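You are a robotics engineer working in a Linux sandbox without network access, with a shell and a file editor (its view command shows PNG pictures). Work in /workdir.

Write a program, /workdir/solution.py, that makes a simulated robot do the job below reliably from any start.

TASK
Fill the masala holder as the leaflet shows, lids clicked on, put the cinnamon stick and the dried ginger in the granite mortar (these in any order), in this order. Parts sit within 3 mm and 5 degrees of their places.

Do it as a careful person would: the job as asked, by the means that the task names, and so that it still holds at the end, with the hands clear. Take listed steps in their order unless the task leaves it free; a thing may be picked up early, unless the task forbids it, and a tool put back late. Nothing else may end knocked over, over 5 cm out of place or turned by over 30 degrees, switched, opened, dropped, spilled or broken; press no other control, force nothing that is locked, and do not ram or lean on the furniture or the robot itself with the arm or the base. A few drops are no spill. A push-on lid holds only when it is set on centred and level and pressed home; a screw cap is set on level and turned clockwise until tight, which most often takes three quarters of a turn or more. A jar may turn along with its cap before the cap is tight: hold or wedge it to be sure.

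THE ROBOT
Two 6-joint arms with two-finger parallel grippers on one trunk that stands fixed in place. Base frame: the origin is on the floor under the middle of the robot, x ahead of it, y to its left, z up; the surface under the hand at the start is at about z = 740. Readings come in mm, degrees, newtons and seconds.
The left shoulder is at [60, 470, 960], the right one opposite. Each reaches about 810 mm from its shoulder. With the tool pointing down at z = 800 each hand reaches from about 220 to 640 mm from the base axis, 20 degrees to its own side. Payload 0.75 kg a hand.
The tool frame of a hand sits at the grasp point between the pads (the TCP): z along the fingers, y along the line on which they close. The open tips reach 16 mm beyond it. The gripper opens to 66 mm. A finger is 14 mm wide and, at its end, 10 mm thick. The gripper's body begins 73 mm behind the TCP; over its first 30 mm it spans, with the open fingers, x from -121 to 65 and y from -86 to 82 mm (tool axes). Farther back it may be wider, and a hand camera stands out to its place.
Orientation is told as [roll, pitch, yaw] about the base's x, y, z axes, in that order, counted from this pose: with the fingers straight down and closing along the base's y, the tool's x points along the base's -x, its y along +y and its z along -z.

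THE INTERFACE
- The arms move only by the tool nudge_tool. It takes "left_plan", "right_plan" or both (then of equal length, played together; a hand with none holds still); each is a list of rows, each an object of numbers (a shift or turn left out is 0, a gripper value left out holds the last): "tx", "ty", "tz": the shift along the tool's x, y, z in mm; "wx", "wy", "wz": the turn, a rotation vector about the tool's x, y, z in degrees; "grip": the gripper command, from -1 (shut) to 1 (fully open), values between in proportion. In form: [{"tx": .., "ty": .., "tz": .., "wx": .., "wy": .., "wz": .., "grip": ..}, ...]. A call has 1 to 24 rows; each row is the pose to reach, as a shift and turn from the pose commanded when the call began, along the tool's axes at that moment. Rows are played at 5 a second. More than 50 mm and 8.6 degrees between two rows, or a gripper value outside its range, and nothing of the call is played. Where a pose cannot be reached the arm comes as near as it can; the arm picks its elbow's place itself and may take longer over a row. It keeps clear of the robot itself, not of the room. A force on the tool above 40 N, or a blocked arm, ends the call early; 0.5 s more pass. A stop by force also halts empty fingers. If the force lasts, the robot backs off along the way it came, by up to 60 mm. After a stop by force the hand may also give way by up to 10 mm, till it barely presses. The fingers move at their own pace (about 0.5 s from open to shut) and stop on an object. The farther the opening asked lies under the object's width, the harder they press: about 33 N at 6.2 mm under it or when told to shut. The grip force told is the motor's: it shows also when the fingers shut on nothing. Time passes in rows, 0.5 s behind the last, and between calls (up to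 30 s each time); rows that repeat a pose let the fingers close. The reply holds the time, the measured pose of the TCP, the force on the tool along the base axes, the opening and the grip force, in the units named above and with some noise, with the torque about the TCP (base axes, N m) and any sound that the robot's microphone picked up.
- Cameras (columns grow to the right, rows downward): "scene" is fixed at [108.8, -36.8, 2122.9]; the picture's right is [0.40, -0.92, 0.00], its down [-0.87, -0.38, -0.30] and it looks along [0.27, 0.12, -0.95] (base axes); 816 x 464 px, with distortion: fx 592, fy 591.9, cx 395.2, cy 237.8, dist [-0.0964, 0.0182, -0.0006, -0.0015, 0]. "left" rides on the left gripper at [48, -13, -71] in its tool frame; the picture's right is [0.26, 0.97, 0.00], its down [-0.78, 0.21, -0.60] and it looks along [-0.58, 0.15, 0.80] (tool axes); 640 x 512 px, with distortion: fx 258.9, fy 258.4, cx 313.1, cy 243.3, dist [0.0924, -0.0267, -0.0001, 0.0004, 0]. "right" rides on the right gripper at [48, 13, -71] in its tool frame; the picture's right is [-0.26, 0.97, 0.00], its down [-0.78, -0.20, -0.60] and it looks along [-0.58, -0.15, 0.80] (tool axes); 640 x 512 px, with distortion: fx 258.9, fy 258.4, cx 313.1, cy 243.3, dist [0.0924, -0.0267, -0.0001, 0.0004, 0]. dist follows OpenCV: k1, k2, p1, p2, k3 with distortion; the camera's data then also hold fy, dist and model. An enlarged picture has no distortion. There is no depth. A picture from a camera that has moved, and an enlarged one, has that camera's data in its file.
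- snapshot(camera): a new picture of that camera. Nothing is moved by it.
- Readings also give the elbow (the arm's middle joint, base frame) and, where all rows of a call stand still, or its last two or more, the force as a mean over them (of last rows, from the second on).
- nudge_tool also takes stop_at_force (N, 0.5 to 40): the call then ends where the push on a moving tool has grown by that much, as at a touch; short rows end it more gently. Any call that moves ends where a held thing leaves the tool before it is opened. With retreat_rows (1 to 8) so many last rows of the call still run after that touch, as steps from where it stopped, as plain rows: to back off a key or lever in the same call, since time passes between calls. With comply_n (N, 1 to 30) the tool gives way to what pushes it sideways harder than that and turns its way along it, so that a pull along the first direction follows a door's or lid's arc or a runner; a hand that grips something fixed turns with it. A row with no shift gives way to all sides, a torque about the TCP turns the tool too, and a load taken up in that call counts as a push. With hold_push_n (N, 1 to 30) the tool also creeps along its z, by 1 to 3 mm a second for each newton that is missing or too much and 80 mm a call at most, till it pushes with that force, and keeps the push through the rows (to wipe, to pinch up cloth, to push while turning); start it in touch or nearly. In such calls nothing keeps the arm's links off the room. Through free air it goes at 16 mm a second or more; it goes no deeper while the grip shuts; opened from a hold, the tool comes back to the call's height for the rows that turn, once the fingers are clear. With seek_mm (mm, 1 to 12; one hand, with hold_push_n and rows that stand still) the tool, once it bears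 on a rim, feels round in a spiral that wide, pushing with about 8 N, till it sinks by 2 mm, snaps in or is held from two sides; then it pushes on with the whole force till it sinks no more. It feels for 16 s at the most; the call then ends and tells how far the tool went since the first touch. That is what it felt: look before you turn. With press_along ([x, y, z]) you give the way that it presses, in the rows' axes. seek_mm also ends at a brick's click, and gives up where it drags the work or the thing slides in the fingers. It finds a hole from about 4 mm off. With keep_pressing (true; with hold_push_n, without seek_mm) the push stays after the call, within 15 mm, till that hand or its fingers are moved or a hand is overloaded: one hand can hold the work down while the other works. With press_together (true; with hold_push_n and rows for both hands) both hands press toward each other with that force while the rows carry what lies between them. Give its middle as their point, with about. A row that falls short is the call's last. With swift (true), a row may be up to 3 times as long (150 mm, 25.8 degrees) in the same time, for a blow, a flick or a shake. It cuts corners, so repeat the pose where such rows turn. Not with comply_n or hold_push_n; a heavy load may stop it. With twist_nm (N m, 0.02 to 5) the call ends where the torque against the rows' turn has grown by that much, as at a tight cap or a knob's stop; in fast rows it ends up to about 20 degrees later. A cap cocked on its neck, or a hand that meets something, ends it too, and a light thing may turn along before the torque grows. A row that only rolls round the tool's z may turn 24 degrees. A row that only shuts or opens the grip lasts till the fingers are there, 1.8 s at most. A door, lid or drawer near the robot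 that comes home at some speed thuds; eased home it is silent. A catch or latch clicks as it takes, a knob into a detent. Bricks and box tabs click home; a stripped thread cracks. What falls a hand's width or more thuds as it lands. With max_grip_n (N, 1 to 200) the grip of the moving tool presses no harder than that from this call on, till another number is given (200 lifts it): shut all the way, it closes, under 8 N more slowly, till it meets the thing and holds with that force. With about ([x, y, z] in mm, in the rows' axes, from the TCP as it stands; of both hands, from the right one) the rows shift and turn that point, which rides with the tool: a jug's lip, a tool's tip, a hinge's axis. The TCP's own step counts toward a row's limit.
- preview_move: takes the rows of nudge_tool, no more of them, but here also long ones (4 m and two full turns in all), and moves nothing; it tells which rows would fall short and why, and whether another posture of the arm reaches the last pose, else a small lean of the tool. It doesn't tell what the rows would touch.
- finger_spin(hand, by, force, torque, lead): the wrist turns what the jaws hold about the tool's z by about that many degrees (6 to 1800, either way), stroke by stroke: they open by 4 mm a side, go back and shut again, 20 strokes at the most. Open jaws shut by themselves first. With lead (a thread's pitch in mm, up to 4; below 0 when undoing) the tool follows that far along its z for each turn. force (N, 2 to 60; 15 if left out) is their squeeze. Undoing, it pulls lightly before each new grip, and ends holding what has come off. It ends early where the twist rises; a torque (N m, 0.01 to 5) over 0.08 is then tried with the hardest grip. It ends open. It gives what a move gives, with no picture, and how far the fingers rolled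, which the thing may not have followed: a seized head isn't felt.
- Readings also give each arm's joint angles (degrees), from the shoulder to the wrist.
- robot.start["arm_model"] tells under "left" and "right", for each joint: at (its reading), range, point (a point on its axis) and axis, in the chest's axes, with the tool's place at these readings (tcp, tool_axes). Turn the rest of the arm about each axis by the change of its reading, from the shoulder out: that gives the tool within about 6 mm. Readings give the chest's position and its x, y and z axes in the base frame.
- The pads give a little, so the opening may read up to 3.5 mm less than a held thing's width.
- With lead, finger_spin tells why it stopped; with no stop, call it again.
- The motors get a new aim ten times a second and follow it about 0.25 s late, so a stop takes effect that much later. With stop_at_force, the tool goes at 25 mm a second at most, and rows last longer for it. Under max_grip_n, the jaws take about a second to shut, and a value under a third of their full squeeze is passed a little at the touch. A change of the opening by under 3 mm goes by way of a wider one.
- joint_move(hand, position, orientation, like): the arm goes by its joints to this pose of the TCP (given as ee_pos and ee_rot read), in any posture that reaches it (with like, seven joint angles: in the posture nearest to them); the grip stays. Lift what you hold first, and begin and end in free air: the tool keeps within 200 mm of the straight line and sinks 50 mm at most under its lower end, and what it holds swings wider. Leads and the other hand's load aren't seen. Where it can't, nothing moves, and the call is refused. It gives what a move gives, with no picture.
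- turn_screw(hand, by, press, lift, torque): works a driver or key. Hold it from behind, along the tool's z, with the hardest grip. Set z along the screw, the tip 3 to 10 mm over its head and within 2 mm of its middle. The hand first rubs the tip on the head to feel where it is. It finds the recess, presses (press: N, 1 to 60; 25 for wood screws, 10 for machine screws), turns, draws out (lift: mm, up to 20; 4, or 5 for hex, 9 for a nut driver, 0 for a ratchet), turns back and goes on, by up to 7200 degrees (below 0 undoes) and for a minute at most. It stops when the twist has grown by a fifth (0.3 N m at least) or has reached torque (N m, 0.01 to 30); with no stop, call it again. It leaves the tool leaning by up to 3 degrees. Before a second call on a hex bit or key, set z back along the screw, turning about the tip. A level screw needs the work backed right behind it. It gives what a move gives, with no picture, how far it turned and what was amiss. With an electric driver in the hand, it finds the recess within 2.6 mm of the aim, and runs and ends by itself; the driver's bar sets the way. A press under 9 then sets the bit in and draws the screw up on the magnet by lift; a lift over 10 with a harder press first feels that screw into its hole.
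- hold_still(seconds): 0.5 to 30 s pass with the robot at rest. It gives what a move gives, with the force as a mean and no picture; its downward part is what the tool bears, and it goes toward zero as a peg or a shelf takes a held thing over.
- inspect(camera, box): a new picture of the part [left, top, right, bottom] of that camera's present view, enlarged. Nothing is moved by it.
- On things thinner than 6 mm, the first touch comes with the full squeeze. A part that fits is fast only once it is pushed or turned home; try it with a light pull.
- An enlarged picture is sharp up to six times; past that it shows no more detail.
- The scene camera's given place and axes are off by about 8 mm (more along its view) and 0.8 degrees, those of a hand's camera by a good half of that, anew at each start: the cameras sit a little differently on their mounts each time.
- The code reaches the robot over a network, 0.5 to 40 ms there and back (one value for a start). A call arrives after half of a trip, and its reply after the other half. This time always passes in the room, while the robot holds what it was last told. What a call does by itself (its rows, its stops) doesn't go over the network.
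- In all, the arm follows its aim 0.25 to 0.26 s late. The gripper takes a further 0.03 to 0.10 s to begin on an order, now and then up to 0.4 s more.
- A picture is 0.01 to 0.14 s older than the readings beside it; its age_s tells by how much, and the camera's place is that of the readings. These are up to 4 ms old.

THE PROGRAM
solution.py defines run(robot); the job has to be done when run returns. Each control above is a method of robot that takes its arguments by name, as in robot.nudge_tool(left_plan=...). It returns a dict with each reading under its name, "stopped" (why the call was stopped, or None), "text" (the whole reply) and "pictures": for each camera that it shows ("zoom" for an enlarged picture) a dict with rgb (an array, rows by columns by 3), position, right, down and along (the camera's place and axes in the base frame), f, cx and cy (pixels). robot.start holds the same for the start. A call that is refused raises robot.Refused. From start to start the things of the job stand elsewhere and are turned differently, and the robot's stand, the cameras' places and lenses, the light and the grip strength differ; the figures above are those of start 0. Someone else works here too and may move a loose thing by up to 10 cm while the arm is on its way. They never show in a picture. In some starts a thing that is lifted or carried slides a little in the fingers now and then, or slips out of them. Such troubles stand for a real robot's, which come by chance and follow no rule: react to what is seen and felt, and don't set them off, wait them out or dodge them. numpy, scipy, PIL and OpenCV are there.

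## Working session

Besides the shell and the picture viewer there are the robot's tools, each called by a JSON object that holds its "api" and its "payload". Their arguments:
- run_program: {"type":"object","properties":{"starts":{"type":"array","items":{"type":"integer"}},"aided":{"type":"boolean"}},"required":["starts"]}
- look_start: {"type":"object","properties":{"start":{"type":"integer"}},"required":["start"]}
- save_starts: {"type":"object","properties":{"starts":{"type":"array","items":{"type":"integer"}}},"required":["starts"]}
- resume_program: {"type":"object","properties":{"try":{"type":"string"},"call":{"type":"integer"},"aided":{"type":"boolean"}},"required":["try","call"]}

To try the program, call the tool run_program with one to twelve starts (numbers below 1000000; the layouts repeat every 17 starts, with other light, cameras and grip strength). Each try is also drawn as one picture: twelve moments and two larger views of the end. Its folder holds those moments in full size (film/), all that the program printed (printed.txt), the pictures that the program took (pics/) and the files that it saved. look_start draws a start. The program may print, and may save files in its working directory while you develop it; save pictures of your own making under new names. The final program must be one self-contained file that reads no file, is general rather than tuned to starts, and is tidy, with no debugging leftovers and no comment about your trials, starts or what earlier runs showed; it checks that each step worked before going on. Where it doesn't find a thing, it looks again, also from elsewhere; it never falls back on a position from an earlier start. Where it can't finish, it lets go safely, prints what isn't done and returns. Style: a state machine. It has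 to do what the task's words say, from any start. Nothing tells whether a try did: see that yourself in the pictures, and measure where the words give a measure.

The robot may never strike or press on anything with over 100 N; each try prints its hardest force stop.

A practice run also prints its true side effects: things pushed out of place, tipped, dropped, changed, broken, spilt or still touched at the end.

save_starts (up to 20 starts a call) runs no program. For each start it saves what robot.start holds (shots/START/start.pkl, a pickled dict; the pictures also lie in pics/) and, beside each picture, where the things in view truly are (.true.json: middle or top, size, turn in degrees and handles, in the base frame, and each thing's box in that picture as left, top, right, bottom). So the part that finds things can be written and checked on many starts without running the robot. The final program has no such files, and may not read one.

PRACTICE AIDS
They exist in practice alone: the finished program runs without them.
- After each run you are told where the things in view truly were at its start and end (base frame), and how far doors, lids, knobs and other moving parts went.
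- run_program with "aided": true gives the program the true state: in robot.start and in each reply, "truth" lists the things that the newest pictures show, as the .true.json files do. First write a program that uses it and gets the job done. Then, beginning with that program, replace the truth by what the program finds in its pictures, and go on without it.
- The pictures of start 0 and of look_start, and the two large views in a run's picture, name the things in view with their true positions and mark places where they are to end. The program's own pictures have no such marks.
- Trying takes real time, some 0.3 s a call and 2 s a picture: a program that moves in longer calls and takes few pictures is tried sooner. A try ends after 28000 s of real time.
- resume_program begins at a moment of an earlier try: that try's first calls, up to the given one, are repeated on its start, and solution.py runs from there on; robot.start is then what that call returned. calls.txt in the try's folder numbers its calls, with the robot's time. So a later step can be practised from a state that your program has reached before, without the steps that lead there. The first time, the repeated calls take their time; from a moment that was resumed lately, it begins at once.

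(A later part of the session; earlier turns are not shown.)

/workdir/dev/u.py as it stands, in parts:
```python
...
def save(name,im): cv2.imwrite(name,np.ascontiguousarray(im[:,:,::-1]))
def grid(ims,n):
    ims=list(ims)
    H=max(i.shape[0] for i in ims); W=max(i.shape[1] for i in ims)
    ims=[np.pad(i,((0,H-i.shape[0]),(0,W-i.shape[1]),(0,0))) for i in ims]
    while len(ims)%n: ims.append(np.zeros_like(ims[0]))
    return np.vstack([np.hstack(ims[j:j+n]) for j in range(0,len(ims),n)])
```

```bash
cd /workdir; cut -c1-220 runs/015_start3/out.txt | head -330 | grep -v "^ *[0-9.]* \(approach\|grasp\|carry\|aim\|insert\|release\|survey\|choose\|press\|check\)$" 
```

```text
   0.0 wake
    10 holder [492.73  16.14] -90.9 mor(467,-335,746/0) pep(362,387,746/0) clo(371,235,746/0) tea(353,156,746/0) car(330,70,746/0) lid(723,261,740/0) lid(677,87,744/7) lid(561,254,746/0) lid(521,443,745/9) pes(560,-266,7
  13.4 calibrate
    left 7 worst 4.9 offsets [-0.26 -0.23 -0.52 -3.38  0.4   2.42] base [7.27 9.36 1.49] mount [-0.39  3.32 -5.98]
    right 7 worst 2.0 offsets [-0.87 -0.37  0.03  1.62  0.51 -1.48] base [-3.09 -0.78  1.27] mount [5.23 1.01 5.51]
    34 holder [492.74  16.14] -90.9 mor(467,-335,746/0) pep(362,387,746/0) clo(371,235,746/0) car(330,71,746/0) tea(353,156,746/0) lid(723,261,740/0) lid(677,87,744/8) lid(561,254,746/0) lid(521,443,745/9) pes(560,-266,7
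    lid left to None tilt 52 effort 20.3
    found [-2.61 -0.05  0.4 ] lean 10.2 (7.5) yaw -0.3 support 0.96 69
    found [ 1.25 -0.73 -0.58] lean 9.0 (10.2) yaw 0.0 support 1.00 78
    at [1.02 0.05 0.72] dz -1.2 q2 67.1 q5 23.0
    width 49.9 26.6
    in hand [ 3.76 -1.23  0.63 -0.84 -2.94 -0.05] support 0.65 46 width 49.9
 155.3 set_down
    down [ 4.6  -2.52  4.7 ] [-5.9, 1.8, 11.2]
    47 holder [492.73  16.14] -90.9 mor(467,-335,746/0) pep(362,387,746/0) clo(371,235,746/0) tea(353,156,746/0) car(330,70,746/0) lid(723,261,740/0) lid(458,254,746/0) lid(561,254,746/0) lid(521,443,745/9) pes(560,-266,
    pepper left to pepper tin in its well tilt 39 effort 6.4
    found [ 6.01 -0.68  3.79] lean 0.3 (0.0) yaw -0.0 support 0.88 134
    found [-0.02  0.53  0.74] lean 0.3 (0.3) yaw -0.0 support 0.82 130
    at [-1.61 -0.96 -1.27] dz 2.0 q2 29.7 q5 62.6
    width 42.5 26.5
    in hand [ 0.56 -1.49 -3.66  0.06 -1.94  0.01] support 0.73 109 width 42.8
    holder [-0.61 -1.57  0.11 -0.29  0.04 -0.29] support 0.93 113
    trimmed [ 0.5  0.  16.6] 0.8 [-2.0, 1.3, 1.0] []
    entered [-0.7  0.3  2.6] 1.3 [-4.6, 3.5, 0.6] []
    down [-0.   0.1 -0.1] 0.4 [-2.1, 2.4, 4.8] []
    check [-0.57 -1.09 -0.35] lean 1.0 yaw 40.1 support 0.71 105 holder 0.96 93 []
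    62 holder [492.73  16.15] -90.9 mor(467,-335,746/0) clo(371,236,746/0) tea(353,156,746/0) car(330,70,746/0) lid(723,261,740/0) lid(457,254,746/0) lid(561,254,746/0) lid(521,443,745/9) pes(560,-266,746/0) sco(319,-284
    cardamom left to cardamom tin in its well tilt 24 effort 2.7
    found [-0.22 -0.06  2.62] lean 0.4 (0.0) yaw -0.0 support 0.74 125
    found [-0.06 -0.21  0.04] lean 0.6 (0.4) yaw -0.0 support 0.73 124
    at [-0.34  0.22  1.8 ] dz -1.5 q2 33.0 q5 28.5
    width 43.0 27.0
    in hand [ 0.91 -1.38 -0.1   0.13  0.61  0.  ] support 0.76 112 width 43.0
    holder [ 0.65 -0.65  1.28 -0.24 -0.08 -0.17] support 0.97 142
    trimmed [ 0.3 -0.  18.5] 0.6 [4.8, -5.4, -1.1] []
    entered [0.9 1.3 6.1] 0.3 [0.5, -1.0, 1.0] []
    down [ 0.1  0.5 -0.6] 0.3 [-3.6, 4.5, 3.8] []
    check [-0.52 -1.67 -1.71] lean 2.3 yaw 50.0 support 0.65 110 holder 0.96 165 []
    77 holder [492.74  16.16] -90.9 mor(467,-335,746/0) clo(371,235,746/0) tea(353,156,746/0) lid(723,261,740/0) lid(457,254,746/0) lid(561,254,746/0) lid(521,443,745/9) pes(560,-266,746/0) sco(319,-284,746/0) cin(383,31
    tea right to tea tin in its well tilt 35 effort 6.4
    found [-2.17 -1.   -1.25] lean 0.4 (0.0) yaw 0.0 support 0.80 126
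    found [-0.36 -0.03  0.05] lean 0.6 (0.4) yaw 0.0 support 0.84 142
    at [-2.47 -0.48 -1.53] dz 2.7 q2 63.4 q5 35.5
    width 43.2 27.1
    in hand [-0.38  1.43  0.62 -0.29  0.36  0.  ] support 0.77 114 width 43.2
    holder [-1.5  -0.8   1.72 -0.16  0.14  0.28] support 0.98 252
    trimmed [-0.9 -0.4 16. ] 0.5 [-3.5, -1.0, -0.2] []
    entered [-0.1  0.3  6.1] 0.3 [-0.9, -0.2, 1.2] []
    down [ 0.4  0.3 -0.8] 0.1 [1.6, -0.5, 1.1] []
    check [ 0.54  0.2  -1.22] lean 0.7 yaw 150.0 support 0.70 112 holder 0.96 234 []
    92 holder [492.69  16.43] -91.0 mor(467,-335,746/0) clo(371,236,746/0) lid(723,261,740/0) lid(457,254,746/0) lid(561,254,746/0) lid(521,443,745/9) pes(560,-266,746/0) sco(319,-284,746/0) cin(383,312,746/0) gin(306,27
    clove left to clove tin in its well tilt 8 effort 1.3
    found [ 2.32 -1.96  3.37] lean 0.4 (0.0) yaw -0.0 support 0.70 117
    found [0.1  0.29 0.06] lean 0.6 (0.4) yaw -0.0 support 0.70 117
    at [-0.81 -0.76 -1.26] dz 1.4 q2 23.4 q5 32.2
    width 42.7 27.3
    in hand [ 0.13 -1.28 -0.51  0.17  1.17 -0.  ] support 0.68 100 width 42.7
    holder [ 1.67 -0.17  2.98  0.    0.09 -0.13] support 0.99 100
    trimmed [ 0.7  0.1 20.1] 0.4 [4.5, -3.4, -1.4] []
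    entered [ 1.5 -1.8  7.8] 0.4 [-0.4, 1.0, 7.6] []
    down [ 1.9 -0.5  4.6] 0.7 [2.6, -1.0, 1.8] []
    check [-2.72 -3.32 -1.01] lean 3.8 yaw 50.0 support 0.68 115 holder 0.99 116 []
    107 holder [493.16  16.2 ] -91.1 mor(467,-335,746/0) lid(723,261,740/0) lid(457,254,746/0) lid(561,254,746/0) lid(521,443,745/9) pes(560,-266,746/0) sco(319,-284,746/0) cin(383,312,746/0) gin(306,274,746/0)
    lid left to lid on the pepper tin tilt 39 effort 5.1
    found [-0.17 -1.9   1.88] lean 0.2 (0.0) yaw -0.0 support 0.86 62
    found [ 0.17  0.53 -0.36] lean 0.4 (0.2) yaw -0.0 support 1.00 78
    at [ 0.97 -1.01 -0.04] dz -0.6 q2 61.6 q5 24.1
    width 50.5 27.5
      narrow 0.45 wide 0.51 [-3.64  0.76  0.78 -1.21 31.09  0.2 ]
    in hand [ 0.06 -1.37 -0.63  0.69 -0.25  0.  ] support 0.71 51 width 50.5
    holder [-0.46 -1.61 -0.08 -0.1  -0.   -0.28] support 0.88 87
    tin [-0.84  0.09  0.09] support 0.76 90
    trimmed [-0.2  0.4 13.9] 0.5 [-5.0, 4.1, -0.1] []
    entered [ 1.6 -0.6  8.9] 1.0 [-0.7, 1.0, 3.3] []
    feel [0. 0.] [-0.6 -0.3  5.4] 1.4 [-1.4, 1.3, 1.4] []
    down [0.8 0.  1.5] 0.2 [-5.7, 5.7, 2.0] []
    press [ 1.02 -0.31  1.01] [-1.7, 2.0, 6.8] []
    press [ 1.26 -0.51  1.  ] [0.9, 0.8, 9.6] []
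    press [ 1.21  0.12 -0.32] [2.5, -1.5, 12.6] ['snap']
    check [-2.94 -2.72  2.07] lean 4.0 yaw 40.1 support 0.67 52 holder 0.96 71 ['snap']
    122 holder [493.17  16.15] -91.1 mor(467,-335,746/0) lid(457,254,746/0) lid(561,254,746/0) lid(521,443,745/9) pes(560,-266,746/0) sco(319,-284,746/0) cin(383,312,746/0) gin(306,274,746/0)
    lid left to lid on the cardamom tin tilt 24 effort 2.9
    found [ 2.74 -2.73  1.79] lean 0.2 (0.0) yaw 0.0 support 0.91 71
    found [0.61 0.52 0.79] lean 0.3 (0.2) yaw 0.0 support 0.92 72
    at [-0.37 -0.96 -1.18] dz 1.2 q2 41.4 q5 29.7
    width 50.1 26.4
    in hand [ 1.76 -1.3  -0.5   0.18 -1.34  0.  ] support 0.78 55 width 50.1
    holder [ 0.54 -1.24  1.16 -0.02  0.09 -0.14] support 0.94 164
    tin [-0.64  0.41  0.4 ] support 0.68 74
    trimmed [-0.2  0.2 16. ] 0.1 [-4.7, 3.3, 0.1] []
    entered [ 0.9 -0.6  8.1] 0.2 [-1.7, 0.6, 0.7] []
    feel [0. 0.] [ 0.9 -0.4  7.8] 0.1 [0.0, 0.2, 1.7] []
    feel [0. 0.] [0.2 0.3 8.2] 0.4 [-1.3, 1.6, 3.1] []
    feel [0.35 1.25] [0.7 0.9 8.7] 0.4 [1.3, -1.5, 3.2] []
    feel [-0.91  0.93] [0.4 0.8 8.5] 0.4 [4.4, -3.9, 3.8] []
    feel [-1.26 -0.33] [-1.6  0.7  7.8] 1.3 [1.9, 0.1, 4.1] []
    feel [-0.35 -1.25] [-1.6  0.4  8. ] 1.6 [-0.6, 1.7, 2.1] []
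    feel [ 0.91 -0.93] [ 1.  -3.3  8.7] 1.4 [-2.3, 0.8, 1.8] []
    feel [1.26 0.33] [1.9 0.1 7.1] 0.4 [0.6, -0.4, 0.6] []
    feel [-2.23  1.34] [-1.8  2.   5.5] 1.3 [3.4, -1.5, 4.1] []
    down [0.5 0.2 2.4] 0.2 [1.2, 0.6, 4.0] []
    press [0.31 0.04 0.26] [1.2, 0.6, 7.3] []
    press [ 0.44  0.39 -0.87] [3.6, -1.4, 10.1] []
    press [ 0.51  0.24 -1.79] [6.7, -5.9, 14.1] ['snap']
    check [-0.91 -1.4  -0.37] lean 2.6 yaw 50.0 support 0.88 68 holder 0.98 182 ['snap']
    137 holder [492.93  16.29] -91.1 mor(467,-335,746/0) lid(457,254,746/0) lid(521,443,745/9) pes(560,-266,746/0) sco(319,-284,746/0) cin(383,312,746/0) gin(306,274,746/0)
    lid left to None tilt 0 effort 5.6
    found [ 5.59 -2.22  4.26] lean 8.3 (9.1) yaw 0.0 support 1.00 78
    found [ 0.11 -0.18  1.5 ] lean 11.3 (8.3) yaw -0.1 support 0.99 77
    at [-0.23 -0.74  0.71] dz -0.6 q2 38.8 q5 50.5
    width 50.0 26.8
    in hand [ 0.1  -1.83 -1.35 -1.33 -1.   -0.02] support 0.78 56 width 50.0
 435.7 set_down
    down [-0.4  -1.63  0.7 ] [-3.1, 6.9, 3.9]
    150 holder [492.93  16.3 ] -91.1 mor(467,-335,746/0) lid(325,7,746/0) lid(457,254,746/0) pes(560,-266,746/0) sco(319,-284,746/0) cin(383,312,746/0) gin(306,274,746/0)
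    lid right to lid on the tea tin tilt 16 effort 2.0
    found [ 0.67  0.4  -2.4 ] lean 0.1 (0.0) yaw 0.0 support 0.93 72
    found [0.41 0.19 0.9 ] lean 0.3 (0.1) yaw -0.0 support 0.77 59
    at [-1.25  0.44 -1.67] dz 2.0 q2 44.4 q5 37.3
    width 50.4 27.2
    in hand [ 1.03  1.24 -4.35 -0.51 -0.24 -0.  ] support 0.94 67 width 50.4
    holder [-1.56  0.18  0.85 -0.04 -0.06  0.01] support 0.99 215
    tin [-0.07 -0.44 -1.05] support 0.59 56
    trimmed [-0.2 -1.  14.2] 0.5 [-0.3, 0.2, 0.0] []
    entered [ 0.4 -0.3  6.7] 0.3 [3.0, 1.5, 3.0] []
    down [ 0.7  0.4 -0.8] 0.2 [2.8, 1.4, 1.3] []
    press [ 1.41  0.37 -3.39] [5.4, 2.4, 10.6] ['snap']
    check [ 0.62 -1.46 -0.8 ] lean 1.1 yaw 130.0 support 0.87 68 holder 1.00 221 ['snap']
    165 holder [492.94  16.3 ] -91.1 mor(467,-335,746/0) lid(457,254,746/0) pes(560,-266,746/0) sco(319,-284,746/0) cin(383,312,746/0) gin(306,274,746/0)
    lid left to lid on the clove tin tilt 8 effort 1.8
    found [ 3.05 -1.59  2.93] lean 0.1 (0.0) yaw 0.0 support 0.86 67
    found [0.57 0.36 0.23] lean 0.1 (0.1) yaw 0.0 support 0.90 70
    at [ 0.31 -0.37  0.37] dz -0.4 q2 33.6 q5 36.2
    width 50.6 27.0
    in hand [ 0.76 -1.5  -0.03  1.23  0.09  0.  ] support 0.70 49 width 50.6
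    holder [ 1.67 -0.26  2.92 -0.    0.12 -0.09] support 0.97 112
    tin [-0.75  1.03  0.34] support 0.50 41
    trimmed [ 1.4 -0.8 10.1] 0.4 [1.0, -1.0, 0.9] []
    entered [ 0.6 -0.7  2.8] 0.0 [1.1, -0.8, 0.5] []
    down [ 1.1 -0.5 -1.6] 0.5 [0.0, 0.5, 8.2] []
    press [ 1.   -0.38 -1.65] [2.7, -2.7, 9.5] []
    press [ 0.68  0.   -2.23] [-1.4, 1.4, 11.7] ['snap']
    check [-1.42 -1.56  0.04] lean 3.2 yaw 50.0 support 0.92 72 holder 0.99 130 ['snap']
    180 holder [492.89  16.34] -91.0 mor(467,-335,746/0) pes(560,-266,746/0) sco(319,-284,746/0) cin(383,312,746/0) gin(306,274,746/0)
    mortar right to mortar in its recess tilt 30 effort 3.8
    found [4.08 0.04 1.39] lean 0.3 (0.0) yaw -0.0 support 0.74 113
    found [ 0.2   0.14 -0.12] lean 0.4 (0.3) yaw -0.0 support 0.66 95
    at [-0.   -0.3  -1.01] dz 0.9 q2 34.2 q5 47.6
    width 12.8 26.9
      narrow 0.23 wide 0.36 [-15.79  -0.9    5.83  -0.9   24.58  -0.25]
    in hand [-17.84  -0.1    7.53  -0.06  24.57   0.09] support 0.60 9 width 12.8
    holder [ 1.39 -2.23 -2.99 -0.18 -0.18  0.05] support 0.96 114
    trimmed [-1.  -0.3 16.7] 4.1 [1.5, 1.6, -7.0] []
    entered [ 0.4  0.6 14.5] 3.8 [-1.7, -5.2, 6.4] []
    feel [0. 0.] [ 1.1  0.5 14.2] 3.1 [-1.5, -5.3, 6.2] []
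    feel [0. 0.] [ 2.2  0.7 13.4] 1.8 [1.9, -2.7, 6.5] []
    feel [0.35 1.25] [ 2.4  0.7 13.7] 0.8 [1.3, -2.7, 6.5] []
    feel [-0.91  0.93] [ 2.8  1.2 13.6] 0.9 [1.9, -5.0, 7.4] []
    feel [-1.26 -0.33] [ 3.2  1.6 13.8] 3.2 [1.2, -6.0, 6.2] []
    feel [-0.35 -1.25] [ 1.6  3.2 14. ] 5.3 [3.0, -4.1, 8.8] []
    feel [ 0.91 -0.93] [ 1.   2.9 13.6] 6.0 [1.1, -2.5, 10.8] []
    feel [1.26 0.33] [ 0.7  2.6 13.5] 6.8 [1.0, -1.7, 7.7] []
    feel [-2.23  1.34] [ 0.   2.8 13.5] 8.8 [1.1, -2.2, 9.2] []
    feel [-2.27 -1.26] [-0.6  2.2 13.5] 10.8 [-0.8, -2.1, 5.6] []
    feel [-0.05 -2.6 ] [-1.5  0.7 13.2] 12.9 [-0.5, -0.2, 10.6] []
    feel [ 2.23 -1.34] [-2.1  0.1 12.7] 10.2 [-2.6, 3.6, 5.6] []
    feel [2.27 1.26] [-1.4 -0.1 12.3] 7.6 [-3.3, 3.3, 4.8] []
    feel [0.05 2.6 ] [-0.7 -0.1 12.2] 5.6 [-3.7, -0.9, 6.5] []
    feel [-2.61 -3.03] [ 0.3 -0.4 11.9] 7.6 [-3.5, 0.4, 6.1] []
    feel [ 1.31 -3.78] [ 0.1 -1.3 12.1] 8.4 [1.1, 7.8, 7.3] []
    feel [ 3.93 -0.75] [ 0.3 -1.9 11.7] 6.9 [-3.1, 4.0, 4.1] []
    feel [2.61 3.03] [ 0.8 -0.5 12.2] 4.8 [-2.9, 1.0, 3.6] []
    feel [-1.31  3.78] [ 1.7  0.9 12.9] 4.3 [-2.0, -1.3, 5.3] []
    feel [-3.93  0.75] [ 1.9  1.9 13.6] 6.5 [-2.1, -4.7, 11.2] []
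      narrow 0.14 wide 0.20 [ 15.16   1.71   6.01   2.65 -26.66   0.99]
    in hand [ 17.86   1.79   2.49   1.97 -26.4    0.93] support 0.45 40 width 12.5
    holder [ 0.35  0.13 -0.68 -0.23  0.13 -0.42] support 0.95 119
    trimmed [-0.1  0.   9. ] 1.4 [-0.6, -2.4, -1.0] []
    entered [-0.1  0.1  9. ] 1.5 [-2.5, -5.7, 2.5] []
    feel [0. 0.] [-0.1  0.1  9. ] 1.5 [-2.5, -5.7, 2.5] []
    feel [0. 0.] [-0.1  0.1  9. ] 1.5 [-2.5, -5.7, 2.5] []
    feel [0.35 1.25] [0.7 1.3 9.1] 1.5 [0.3, -1.4, 3.9] []
    feel [-0.91  0.93] [0.7 1.8 9. ] 1.6 [2.5, 1.0, 9.0] []
    feel [-1.26 -0.33] [-3.1 -0.3  7. ] 2.6 [-3.9, -6.1, 1.5] []
    down [0.8 1.7 6.6] 0.3 [-0.2, 0.1, 2.5] []
    check [ 1.3  10.05 -0.21] lean 7.4 yaw 129.8 support 0.22 26 holder 0.89 119 []
      shows mortar in its recess mortar 0.00 [1.44 0.84]
    not shown mortar in its recess False 0
    197 holder [493.23  16.87] -91.2 pes(560,-266,746/0) sco(319,-284,746/0) cin(383,312,746/0) gin(306,274,746/0)
 635.0 search
```

```bash
cd /workdir; ls runs/015_start3/pics | tail -50 | head -40; cat dev/devtools.py; cat dev/u.py | head -60; cat src/20_things.py
```

```text
448_zoom.json
448_zoom.png
449_zoom.json
449_zoom.png
450_zoom.json
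450_zoom.png
451_zoom.json
451_zoom.png
452_zoom.json
452_zoom.png
453_zoom.json
453_zoom.png
454_zoom.json
454_zoom.png
456_right.json
456_right.png
458_right.json
458_right.png
464_right.json
464_right.png
465_right.json
465_right.png
520_right.json
520_right.png
521_right.json
521_right.png
543_right.json
543_right.png
545_zoom.json
545_zoom.png
546_zoom.json
546_zoom.png
547_zoom.json
547_zoom.png
548_zoom.json
548_zoom.png
549_zoom.json
549_zoom.png
550_zoom.json
550_zoom.png


import pickle as _pickle, time as _time
np.set_printoptions(precision=2, suppress=True, linewidth=200)
_FILES = {}
def _file(name, mode):
    if name not in _FILES: _FILES[name] = open(name, mode, buffering=0 if 'b' in mode else 1)
    return _FILES[name]
def note(*a): print(*a, file=_file('out.txt', 'w'))
def keep(**k): _pickle.dump(k, _file('log.pkl', 'wb'))
def trace(arm, part, opening):
    keep(what='move', hand=arm.hand, rows=len(part), command=backward(arm.hand, part[-1]), joints=arm.joints, load=arm.load, opening=opening,
         reply={k: v for k, v in arm.reply.items() if k not in ('pictures', 'truth')})
def read_log(path):
    out = []
    with open(path + '/log.pkl', 'rb') as f:
        while True:
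            try: out.append(_pickle.load(f))
            except EOFError: return out
_COUNT = [0]
def snap_count(n=1):
    _COUNT[0] += n; return _COUNT[0]
import json, numpy as np, cv2, pickle, glob
def load(path):
    d=json.load(open(path+'.json'))
    for k in ('position','right','down','along'): d[k]=np.array(d[k],float)
    d['rgb']=cv2.imread(path+'.png')[:,:,::-1].copy()
    return d
def proj(p,X):
    X=np.asarray(X,float); d=X-p['position']
    z=d@p['along']; x=d@p['right']/z; y=d@p['down']/z
    if p.get('dist') is not None:
        k1,k2,p1,p2,k3=p['dist']; r2=x*x+y*y; f=1+k1*r2+k2*r2*r2+k3*r2**3
        x,y=x*f+2*p1*x*y+p2*(r2+2*x*x), y*f+p1*(r2+2*y*y)+2*p2*x*y
    return np.stack([p['f']*x+p['cx'],p.get('fy',p['f'])*y+p['cy']],-1)
def ortho(p,x0,x1,y0,y1,z,s):
    xs=x1-np.arange(int((x1-x0)*s))/s; ys=y1-np.arange(int((y1-y0)*s))/s
    X=np.stack(np.broadcast_arrays(xs[:,None],ys[None,:],z),-1)
    uv=proj(p,X).astype(np.float32)
    return cv2.remap(p['rgb'],uv[...,0],uv[...,1],cv2.INTER_CUBIC)
def save(name,im): cv2.imwrite(name,np.ascontiguousarray(im[:,:,::-1]))
def grid(ims,n):
    ims=list(ims)
    H=max(i.shape[0] for i in ims); W=max(i.shape[1] for i in ims)
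    ims=[np.pad(i,((0,H-i.shape[0]),(0,W-i.shape[1]),(0,0))) for i in ims]
    while len(ims)%n: ims.append(np.zeros_like(ims[0]))
    return np.vstack([np.hstack(ims[j:j+n]) for j in range(0,len(ims),n)])

# ---------------------------------------------------------------- the things

TABLE_TOP, BOARD_TOP, HOLDER_TOP = 740.0, 746.0, 766.0
BOARD_SIZE, HOLDER_SIZE = (840.0, 370.0), (340.0, 210.0)

# The holder's frame lies in the middle of its top: x runs from the cloves to the tea, y to the wells.
SPICES = ("clove", "cardamom", "pepper", "tea")
WELLS = dict(zip(SPICES, ((-120, 66), (-40, 66), (40, 66), (120, 66))))
RING_COLOURS = dict(zip(SPICES, ((178, 76, 72), (95, 148, 88), (82, 106, 168), (232, 190, 75))))
TEAK = (165, 115, 80)
MORTAR_RECESS, PESTLE_SLOT, SCOOP_SLOT = (-85, -46), (75, -22), (75, -74)


def holder_outline():
    outline = (circle((*MORTAR_RECESS, 0), 35.5, DARKER, 4) + rectangle((*PESTLE_SLOT, 0), 101, 32.5, DARKER, 4)
               + rectangle((*SCOOP_SLOT, 0), 95, 29, DARKER, 4))
    for spice, (x, y) in WELLS.items():
        outline += circle((x, y, 0), 28.6, tone(RING_COLOURS[spice]) - tone(TEAK), 4)
        outline += rectangle((x, y - 40, 0), 62, 14, (1, -0.5, -0.4), 4)
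    return outline


HOLDER_OUTLINE = holder_outline()
LYING = pose(rotation=rot_y(np.pi / 2))


class Lathed:
    """A shape that is round about an axis, given by (height, radius) corners from end to end.

    Marks are the corners that show as an edge even away from the silhouette, with their change of colour.
    """

    def __init__(self, corners, marks=None, edge=ANY_CHANGE, axis=np.eye(4), spacing=2.5):
        self.heights, self.radii = np.array(corners, float).T
        self.marks, self.edge, self.axis, self.spacing = marks or {}, edge, axis, spacing
        self.facing = unit(np.stack([np.diff(self.heights), -np.diff(self.radii)], 1))
        self.to_axis = inverse(axis)
        self.rings = {index: circle((0, 0, corners[index][0]), corners[index][1], self.marks.get(index, edge), spacing)
                      for index in range(1, len(corners) - 1)}

    def contains(self, points):
        local = apply(self.to_axis, points)
        return np.hypot(local[..., 0], local[..., 1]) < np.interp(local[..., 2], self.heights, self.radii) - 0.3

    def outline(self, eye):
        eye = apply(self.to_axis, eye)
        parts = []
        for index, ring in self.rings.items():
            sight = np.c_[-ring.across @ eye - self.radii[index], np.full(len(ring.points), eye[2] - self.heights[index])]
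            below, above = (sight @ self.facing[index - 1:index + 1].T > 0).T
            inward = unit(self.facing[index - 1:index + 1].sum(0))
            rim = Outline(ring.points, ring.along, ring.across * inward[0] - UP * inward[1], ring.change)
            parts.append(ring[below | above] if index in self.marks else rim[below != above])
        for index, (outward, upward) in enumerate(self.facing):
            reach = outward * np.hypot(eye[0], eye[1])
            offset = outward * self.radii[index] - upward * (eye[2] - self.heights[index])
            if abs(offset) < reach:
                for side in (1, -1):
                    out = rot_z(np.arctan2(eye[1], eye[0]) + side * np.arccos(offset / reach))[:, 0]
                    first, last = (out * self.radii[k] + UP * self.heights[k] for k in (index, index + 1))
                    parts.append(line(first, last, -out * outward - UP * upward, self.edge, self.spacing))
        return joined(parts).moved(self.axis)


def rounded_rectangle(centre, length, width, radius, change=ANY_CHANGE):
    outline = rectangle(centre, length, width, change, 2.5, radius)
    bend = circle(centre, radius, change, 2.5)
    bend.points = bend.points - np.sign(bend.across) * [length / 2 - radius, width / 2 - radius, 0]
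    return outline + bend[np.abs(bend.across[:, :2]).min(1) > 0.05]


class Scoop:
    """The scoop stands on z = 0 with its bowl toward -x."""

    handle = Lathed([(-5, 0), (-5, 7.8), (42.3, 7.8), (44.5, 5), (44.5, 0)], axis=shifted(LYING, (0, 0, 10.7)))
    hollow = rounded_rectangle(np.array([-25, 0, 18]), 34.7, 20.5, 8, DARKER)
    rim = rounded_rectangle(np.array([-25, 0, 17]), 40, 26, 9)
    foot = rounded_rectangle(np.array([-25, 0, 4.5]), 39.5, 25.5, 9)

    def contains(self, points):
        bowl = (np.abs(points - [-25, 0, 8.5]) < [17.5, 11, 8]).all(-1)
        return bowl | self.handle.contains(points)

    def outline(self, eye):
        far = self.rim[((eye - self.rim.points) * self.rim.across).sum(1) > 0]
        near = self.foot[((eye - self.foot.points) * self.foot.across).sum(1) < 0]
        handle = self.handle.outline(eye)
        return self.hollow + far + near + handle[handle.points[:, 0] > -3]


class Topped:
    """A shape whose sides take on the colour of what is around it, so that only its top is used."""

    def __init__(self, top, corners):
        self.top, self.contains = top, Lathed(corners).contains

    def outline(self, eye):
        return self.top


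def patch(centre, length, width):
    return np.stack(np.meshgrid(np.arange(-length / 2, length / 2 + 0.1), np.arange(-width / 2, width / 2 + 0.1), 0),
                    -1).reshape(-1, 3) + centre


@dataclass
class Kind:
    """What all things of one kind share. Their frame lies in the middle of the underside."""
    shape: object
    size: tuple
    pivot: float
    face: np.ndarray
    least_support: float
    mass: float = 0.03

    @property
    def round(self):
        return self.size[0] == self.size[1]

    def footprint(self, inset=0.0):
        length, width = self.size[0] - 2 * inset, self.size[1] - 2 * inset
        if self.round:
            return circle((0, 0, 0), length / 2).points
        return np.array([(-1, -1, 0), (1, -1, 0), (1, 1, 0), (-1, 1, 0)]) * (length / 2, width / 2, 0)


def lying(corners, radius, edge=ANY_CHANGE):
    return Lathed(corners, edge=edge, axis=shifted(LYING, UP * radius), spacing=2)


KINDS = {
    "tin": Kind(Lathed([(1, 0), (1, 22), (38.5, 22), (52, 22), (52, 20.8), (52, 0)], {2: ANY_CHANGE, 4: DARKER}),
                (44, 44, 52), 52, patch((0, 0, 48), 22, 22), 0.4, 0.06),
    "lid": Kind(Topped(circle((0, 0, 14.7), 25.1, np.add(GREYER, (0.12, 0, 0)), 2), [(0, 0), (0, 26), (13, 26), (14.5, 0)]),
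                (52, 52, 15), 14.7, patch((0, 0, 15), 26, 26), 0.6),
    "mortar": Kind(Topped(circle((0, 0, 54), 44.3, GREYER) + circle((0, 0, 54), 35, DARKER),
                          [(0, 0), (0, 34), (14, 34), (25, 42), (33, 45.5), (52, 44), (53, 0)]),
                   (91, 91, 54), 54, circle((0, 0, 54), 40).points, 0.45, 0.5),
    "pestle": Kind(lying([(-48, 0), (-47, 8), (-44, 14.5), (-15, 14.5), (32, 12), (39, 14.3), (45, 14.3), (47.3, 7),
                          (48, 0)], 14.5, GREYER), (96, 29, 29), 14.5, patch((0, 0, 27), 80, 14), 0.35, 0.15),
    "scoop": Kind(Scoop(), (90, 26, 18), 14, patch((20, 0, 17), 40, 8), 0.5),
    "cinnamon": Kind(lying([(-21, 0), (-21, 7.3), (21, 7.3), (21, 0)], 7.4), (42, 15, 15), 7.4, patch((0, 0, 14), 28, 8), 0.5),
    "ginger": Kind(lying([(-21.5, 0), (-17, 5), (-10, 8), (9, 8.7), (15, 6.5), (20, 2.5), (20.5, 0)], 8.5),
                   (44, 18, 17), 8.5, patch((0, 0, 15), 26, 8), 0.45),
}

# Each thing's face: its three tones less those of the teak and its unevenness, with how much they vary.
LOOKS = {
    "clove": ((-0.46, -0.03, -0.40, 0.22), (0.15, 0.08, 0.10, 0.06)),
    "cardamom": ((-0.09, -0.56, 0.22, 0.24), (0.15, 0.08, 0.10, 0.06)),
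    "pepper": ((-1.00, -0.39, -0.51, 0.16), (0.15, 0.08, 0.10, 0.06)),
    "tea": ((-0.69, -0.19, -0.33, 0.05), (0.15, 0.08, 0.10, 0.06)),
    "lid": ((0.31, -0.55, -0.50, 0.01), (0.25, 0.12, 0.12, 0.03)),
    "mortar": ((0.36, -0.58, -0.52, 0.10), (0.15, 0.08, 0.08, 0.04)),
    "pestle": ((0.15, -0.57, -0.50, 0.20), (0.15, 0.08, 0.08, 0.04)),
    "scoop": ((0.36, -0.25, 0.01, 0.06), (0.15, 0.20, 0.13, 0.05)),
    "cinnamon": ((-0.10, 0.17, 0.05, 0.05), (0.15, 0.07, 0.10, 0.04)),
    "ginger": ((0.36, -0.36, 0.04, 0.05), (0.15, 0.15, 0.11, 0.04)),
}


@dataclass(eq=False)
class Thing:
    name: str
    pose: np.ndarray
    seen_by_hand: bool = False

    @property
    def kind_name(self):
        return "tin" if self.name in SPICES else self.name

    @property
    def title(self):
        return self.name + " tin" * (self.name in SPICES)

    @property
    def kind(self):
        return KINDS[self.kind_name]

    def pivot(self):
        return self.pose @ pose(UP * self.kind.pivot)


SIGHT_STEPS = np.array([1.5, 3, 5, 8, 12, 16, 21, 26, 32, 38, 45, 52, 60, 70, 80, 90, 102, 115, 130])


def unhidden(outline, eye, solids):
    """The part of an outline that none of the solids, each a (shape, pose), hides from the eye."""
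    way = eye - outline.points
    distance = np.linalg.norm(way, axis=1)[:, None]
    lengths = np.hstack([np.minimum(SIGHT_STEPS, distance), np.maximum(distance - np.arange(30, 110, 7), 1.5)])
    rays = outline.points[:, None] + lengths[..., None] * unit(way)[:, None]
    free = np.ones(len(way), bool)
    for shape, where in solids:
        free &= ~shape.contains(apply(inverse(where), rays)).any(1)
    return outline[free]


def outliner(shape, picture, solids=()):
    """A function that gives what this picture would show of the shape's outline at any pose."""
    eye = picture.camera[:3, 3]

    def outline_at(where):
        outline = shape.outline(apply(inverse(where), eye)).moved(where)
        return unhidden(outline, eye, [(shape, where), *solids])

    return outline_at


class Fingers:
    """The two wedge-shaped fingers in the tool's frame, a little enlarged."""

    def __init__(self, opening):
        self.half = opening / 2

    def contains(self, points):
        back = 17 - points[..., 2]
        out = np.abs(points[..., 1]) - self.half
        return (back > 0) & (np.abs(points[..., 0]) < 6 + 0.33 * back) & (out > 0.3) & (out < 2 + 0.45 * back)
```

```bash
cd /workdir; cat > /tmp/g.py <<'E'
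import sys
from u import *
d=sys.argv[1]; n=int(sys.argv[2])
ims=[cv2.imread(glob.glob(f'{d}/pics/{int(k):03d}_*.png')[0])[:,:,::-1] for k in sys.argv[3:]]
save('/tmp/m.png',grid(ims,n))
E
cp /tmp/g.py dev/g.py; ./py dev/g.py runs/015_start3 3 456 458 464 465 520 543; cat src/10_picture.py
```

```text
# ---------------------------------------------------------------- pictures and outline fitting

BINS = 12
ANY_WEIGHTS = np.array([0.35, 1, 1], np.float32)


class Picture:
    """A picture with its lens, its camera's pose and maps of its edges."""

    def __init__(self, rgb, focal, centre, camera, distortion=None):
        self.rgb, self.camera = rgb, camera
        self.focal, self.centre = np.asarray(focal, float), np.asarray(centre, float)
        self.distortion = np.zeros(5) if distortion is None else np.asarray(distortion, float)
        self.smooth = cv2.GaussianBlur(rgb.astype(np.float32), (0, 0), 0.7)
        self.maps = {}

    @classmethod
    def of(cls, data):
        left, _, right = np.linalg.svd(np.stack([data["right"], data["down"], data["along"]], 1))
        return cls(data["rgb"], (data["f"], data.get("fy") or data["f"]), (data["cx"], data["cy"]),
                   pose(data["position"], left @ right), data.get("dist"))

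    def pixels(self, points):
        """Project points that are given in the camera's frame."""
        depth = np.maximum(points[..., 2], 1e-3)
        x, y = points[..., 0] / depth, points[..., 1] / depth
        k1, k2, p1, p2, _ = self.distortion
        r2 = np.minimum(x * x + y * y, 2.8)
        gain = 1 + k1 * r2 + k2 * r2 * r2
        bent = [x * gain + 2 * p1 * x * y + p2 * (r2 + 2 * x * x), y * gain + p1 * (r2 + 2 * y * y) + 2 * p2 * x * y]
        return np.stack(bent, -1) * self.focal + self.centre

    def project(self, points):
        return self.pixels(apply(inverse(self.camera), points))

    def ground(self, pixel, height):
        """The point at this height that an undistorted pixel shows."""
        ray = self.camera[:3, :3] @ np.r_[(np.asarray(pixel) - self.centre) / self.focal, 1]
        return self.camera[:3, 3] + ray * (height - self.camera[2, 3]) / ray[2]

    def inside(self, pixels, margin=4):
        return ((pixels > margin) & (pixels < np.array(self.rgb.shape[1::-1]) - 1 - margin)).all(-1)

    def sample(self, pixels):
        table = np.atleast_2d(pixels.reshape(-1, pixels.shape[-2], 2)).astype(np.float32)
        found = cv2.remap(self.smooth, table, None, cv2.INTER_LINEAR, borderMode=cv2.BORDER_REPLICATE)
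        return found.reshape(*pixels.shape[:-1], 3)

    def edge_maps(self, shrink):
        """For each direction, how clearly an edge of that direction runs through each cell (0..255)."""
        if shrink not in self.maps:
            rows, columns = self.rgb.shape[0] // shrink, self.rgb.shape[1] // shrink
            small = cv2.resize(self.smooth[:rows * shrink, :columns * shrink], (columns, rows), interpolation=cv2.INTER_AREA)
            tones = tone(small) * ANY_WEIGHTS
            dx, dy = (cv2.Sobel(tones, cv2.CV_32F, *order, scale=0.25) for order in ((1, 0), (0, 1)))
            xx, yy, xy = (cv2.transform(a * b, np.ones((1, 3))) for a, b in ((dx, dx), (dy, dy), (dx, dy)))
            total = xx + yy + 1e-9
            strength = total / (total + 0.09 ** 2)
            maps = []
            for angle in np.arange(BINS) * 2 * np.pi / BINS:
                match = ((xx - yy) * np.float32(np.cos(angle)) + xy * np.float32(2 * np.sin(angle))) / total
                maps.append((255 * strength * np.clip(3 * match - 1.8, 0, 1)).astype(np.uint8))
            self.maps[shrink] = np.stack(maps)
        return self.maps[shrink]


def tone(rgb):
    """Log brightness and two log colour ratios: a change of light moves only the first."""
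    red, green, blue = np.moveaxis(np.log(np.asarray(rgb, np.float32) + 12), -1, 0)
    return np.stack([(red + green + blue) / 3, 2 * (red - green), 2 * (green - blue)], -1)


@dataclass
class Outline:
    """Points on a thing's edges, the direction across each edge, and the change of tone along that."""
    points: np.ndarray
    along: np.ndarray
    across: np.ndarray
    change: np.ndarray

    def __add__(self, other):
        return joined([self, other])

    def __getitem__(self, chosen):
        return Outline(*(part[chosen] for part in vars(self).values()))

    def moved(self, matrix):
        back = matrix[:3, :3].T
        return Outline(apply(matrix, self.points), self.along @ back, self.across @ back, self.change)


def joined(outlines):
    return Outline(*(np.concatenate(parts) for parts in zip(*(vars(outline).values() for outline in outlines))))


ANY_CHANGE, DARKER, GREYER = (0, 0, 0), (-1, 0, 0), (0, -0.45, -0.9)


def make_outline(points, along, across, change):
    return Outline(points, *(unit(np.asarray(part, float)) + 0 * points for part in (along, across, change)))


def circle(centre, radius, change=ANY_CHANGE, spacing=3.0):
    angles = np.linspace(0, 2 * np.pi, int(2 * np.pi * radius / spacing), endpoint=False)
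    out = np.stack([np.cos(angles), np.sin(angles), 0 * angles], 1)
    return make_outline(np.asarray(centre) + radius * out, np.cross(UP, out), -out, change)


def line(first, last, across, change=ANY_CHANGE, spacing=3.0):
    first, last = np.asarray(first, float), np.asarray(last, float)
    count = max(1, round(np.linalg.norm(last - first) / spacing))
    parts = (np.arange(count)[:, None] + 0.5) / count
    return make_outline(first + parts * (last - first), last - first, across, change)


def rectangle(centre, length, width, change=ANY_CHANGE, spacing=3.0, corner=1.0):
    sides = []
    for out, half, half_side in (((1, 0, 0), length / 2, width / 2), ((0, 1, 0), width / 2, length / 2)):
        for sign in (1, -1):
            middle, side = centre + sign * half * np.array(out), np.cross(UP, out) * (half_side - corner)
            sides.append(line(middle - side, middle + side, -sign * np.array(out), change, spacing))
    return joined(sides)


def draw(picture, outline):
    """Pixels and pixel normals of an outline that is given in the camera's frame."""
    pixels = picture.pixels(outline.points)
    tangent = picture.pixels(outline.points + 0.2 * outline.along) - pixels
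    normals = unit(tangent[:, ::-1] * [-1, 1])
    inward = picture.pixels(outline.points + 0.2 * outline.across) - pixels
    return pixels, normals * np.where((normals * inward).sum(1) < 0, -1, 1)[:, None]


def direction_bins(normals):
    return np.round(np.arctan2(normals[:, 1], normals[:, 0]) / np.pi * BINS).astype(int) % BINS


def edge_scores(picture, outline, shifts, shrink):
    """How well an outline (camera frame) lies on edges after each of these shifts (0..1)."""
    maps = picture.edge_maps(shrink)
    bins = direction_bins(draw(picture, outline)[1])
    cells = np.floor((picture.pixels(outline.points + shifts[:, None]) + 0.5) / shrink).astype(int)
    cells = np.clip(cells, 0, np.array(maps.shape[:0:-1]) - 1)
    return maps[bins, cells[..., 1], cells[..., 0]].mean(1) / 255


def nearest_edges(picture, pixels, normals, change, reach):
    """The offset along each normal to the best edge within reach, and whether there is one."""
    offsets = np.arange(-reach - 2, reach + 3.0)
    path = pixels[:, None] + offsets[None, :, None] * normals[:, None]
    aside = 1.4 * normals[:, None, ::-1] * [-1, 1]
    profile = picture.sample(np.stack([path - aside, path, path + aside])).mean(0)
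    tones, brightness = tone(profile), profile.mean(-1) + 12
    tones[..., 0] = brightness / brightness.mean(1, keepdims=True)
    slope = tones[:, 2:] - tones[:, :-2]
    height = np.where(change.any(1)[:, None], (slope * change[:, None]).sum(-1), np.linalg.norm(slope * ANY_WEIGHTS, axis=-1))
    middle = height[:, 1:-1]
    contrast = np.maximum(middle, 0) * (middle >= height[:, 2:]) * (middle > height[:, :-2])
    contrast *= np.minimum(1, brightness[:, 2:-2] / 110)
    best = (contrast / (contrast + 0.15) * np.exp(-0.5 * (offsets[2:-2] / reach) ** 2)).argmax(1)
    rows = np.arange(len(best))
    before, top, after = (height[rows, best + k] for k in range(3))
    fine = np.clip(0.5 * (before - after) / (before - 2 * top + after - 1e-9), -0.5, 0.5)
    return best - reach + fine, contrast[rows, best]


@dataclass
class Fit:
    pose: np.ndarray
    information: np.ndarray
    support: float
    count: int
    strength: float = 0.0


def fit_outline(picture, outline_at, guess, frame, sigma, start=None, reaches=(6, 4, 3, 2, 2)):
    """Lay a thing's outline on the picture's edges.

    outline_at(pose) gives the visible outline in the world. The thing moves from the guess by a
    step along and about the frame's axes, which is expected to be as large as sigma.
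    """
    to_camera = inverse(picture.camera) @ frame
    from_frame = inverse(frame) @ guess
    six = np.zeros(6) if start is None else np.array(start, float)
    prior = np.diag(1 / np.asarray(sigma) ** 2)
    for index, reach in enumerate(reaches):
        if index % 3 == 0:
            local = outline_at(frame @ step(six) @ from_frame).moved(inverse(frame @ step(six)))
        seen = local.moved(to_camera @ step(six))
        visible = picture.inside(picture.pixels(seen.points)) & (seen.points[:, 2] > 15)
        if visible.sum() < 8:
            return Fit(guess, np.zeros((6, 6)), 0.0, 0)
        seen, drawn_at = seen[visible], six
        pixels, normals = draw(picture, seen)
        offsets, contrast = nearest_edges(picture, pixels, normals, seen.change, reach)
        clear = np.clip(contrast / 0.04 - 0.5, 0, 1)
        nudged = picture.pixels(seen.points + 0.01 * to_camera[:3, :3].T[:, None])
        by_shift = ((nudged - pixels) * normals).sum(-1).T / 0.01
        slopes = np.c_[by_shift, np.cross(local.points[visible] @ turn(six[3:]).T, by_shift)]
        for _ in range(4):
            miss = offsets - slopes @ (six - drawn_at)
            weights = clear / (1 + (miss / (0.4 * reach)) ** 2) ** 2
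            information = slopes.T @ (slopes * weights[:, None])
            six = six + np.linalg.solve(information + prior, slopes.T @ (weights * miss) - prior @ six)
    on_edge = clear * (np.abs(miss) < 1.2)
    return Fit(frame @ step(six) @ from_frame, information, float(on_edge.mean()), int(on_edge.sum()),
               float((on_edge * contrast / (contrast + 0.15)).mean()))


def search_outline(picture, outline_at, guess, frame, sigma, ranges, shrink=2, tries=3):
    """Try a grid of steps (one range for each of the six), then fit from the best few of them."""
    shifts = np.array(list(itertools.product(*ranges[:3])), float)
    to_camera = inverse(picture.camera)
    from_frame = inverse(frame) @ guess
    steps, scores = [], []
    for swing in itertools.product(*ranges[3:]):
        outline = outline_at(frame @ pose(rotation=turn(swing)) @ from_frame).moved(to_camera)
        outline = outline[picture.inside(picture.pixels(outline.points))]
        if len(outline.points) >= 8:
            outline = outline[::1 + len(outline.points) // 110]
            scores.append(edge_scores(picture, outline, shifts @ (to_camera @ frame)[:3, :3].T, shrink))
            steps.append(np.c_[shifts, np.tile(swing, (len(shifts), 1))])
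    best = Fit(guess, np.zeros((6, 6)), 0.0, 0)
    if steps:
        steps = np.vstack(steps)
        scores = np.concatenate(scores) - 0.004 * ((steps / sigma) ** 2).sum(1)
        for _ in range(tries):
            start = steps[scores.argmax()]
            fit = fit_outline(picture, outline_at, guess, frame, sigma, start, (2 * shrink, shrink + 1, 3, 2, 2))
            best = max(best, fit, key=lambda each: each.strength)
            scores[np.linalg.norm((steps - start) / spread(3.5, 7), axis=1) < 1] = -1
    return best
```

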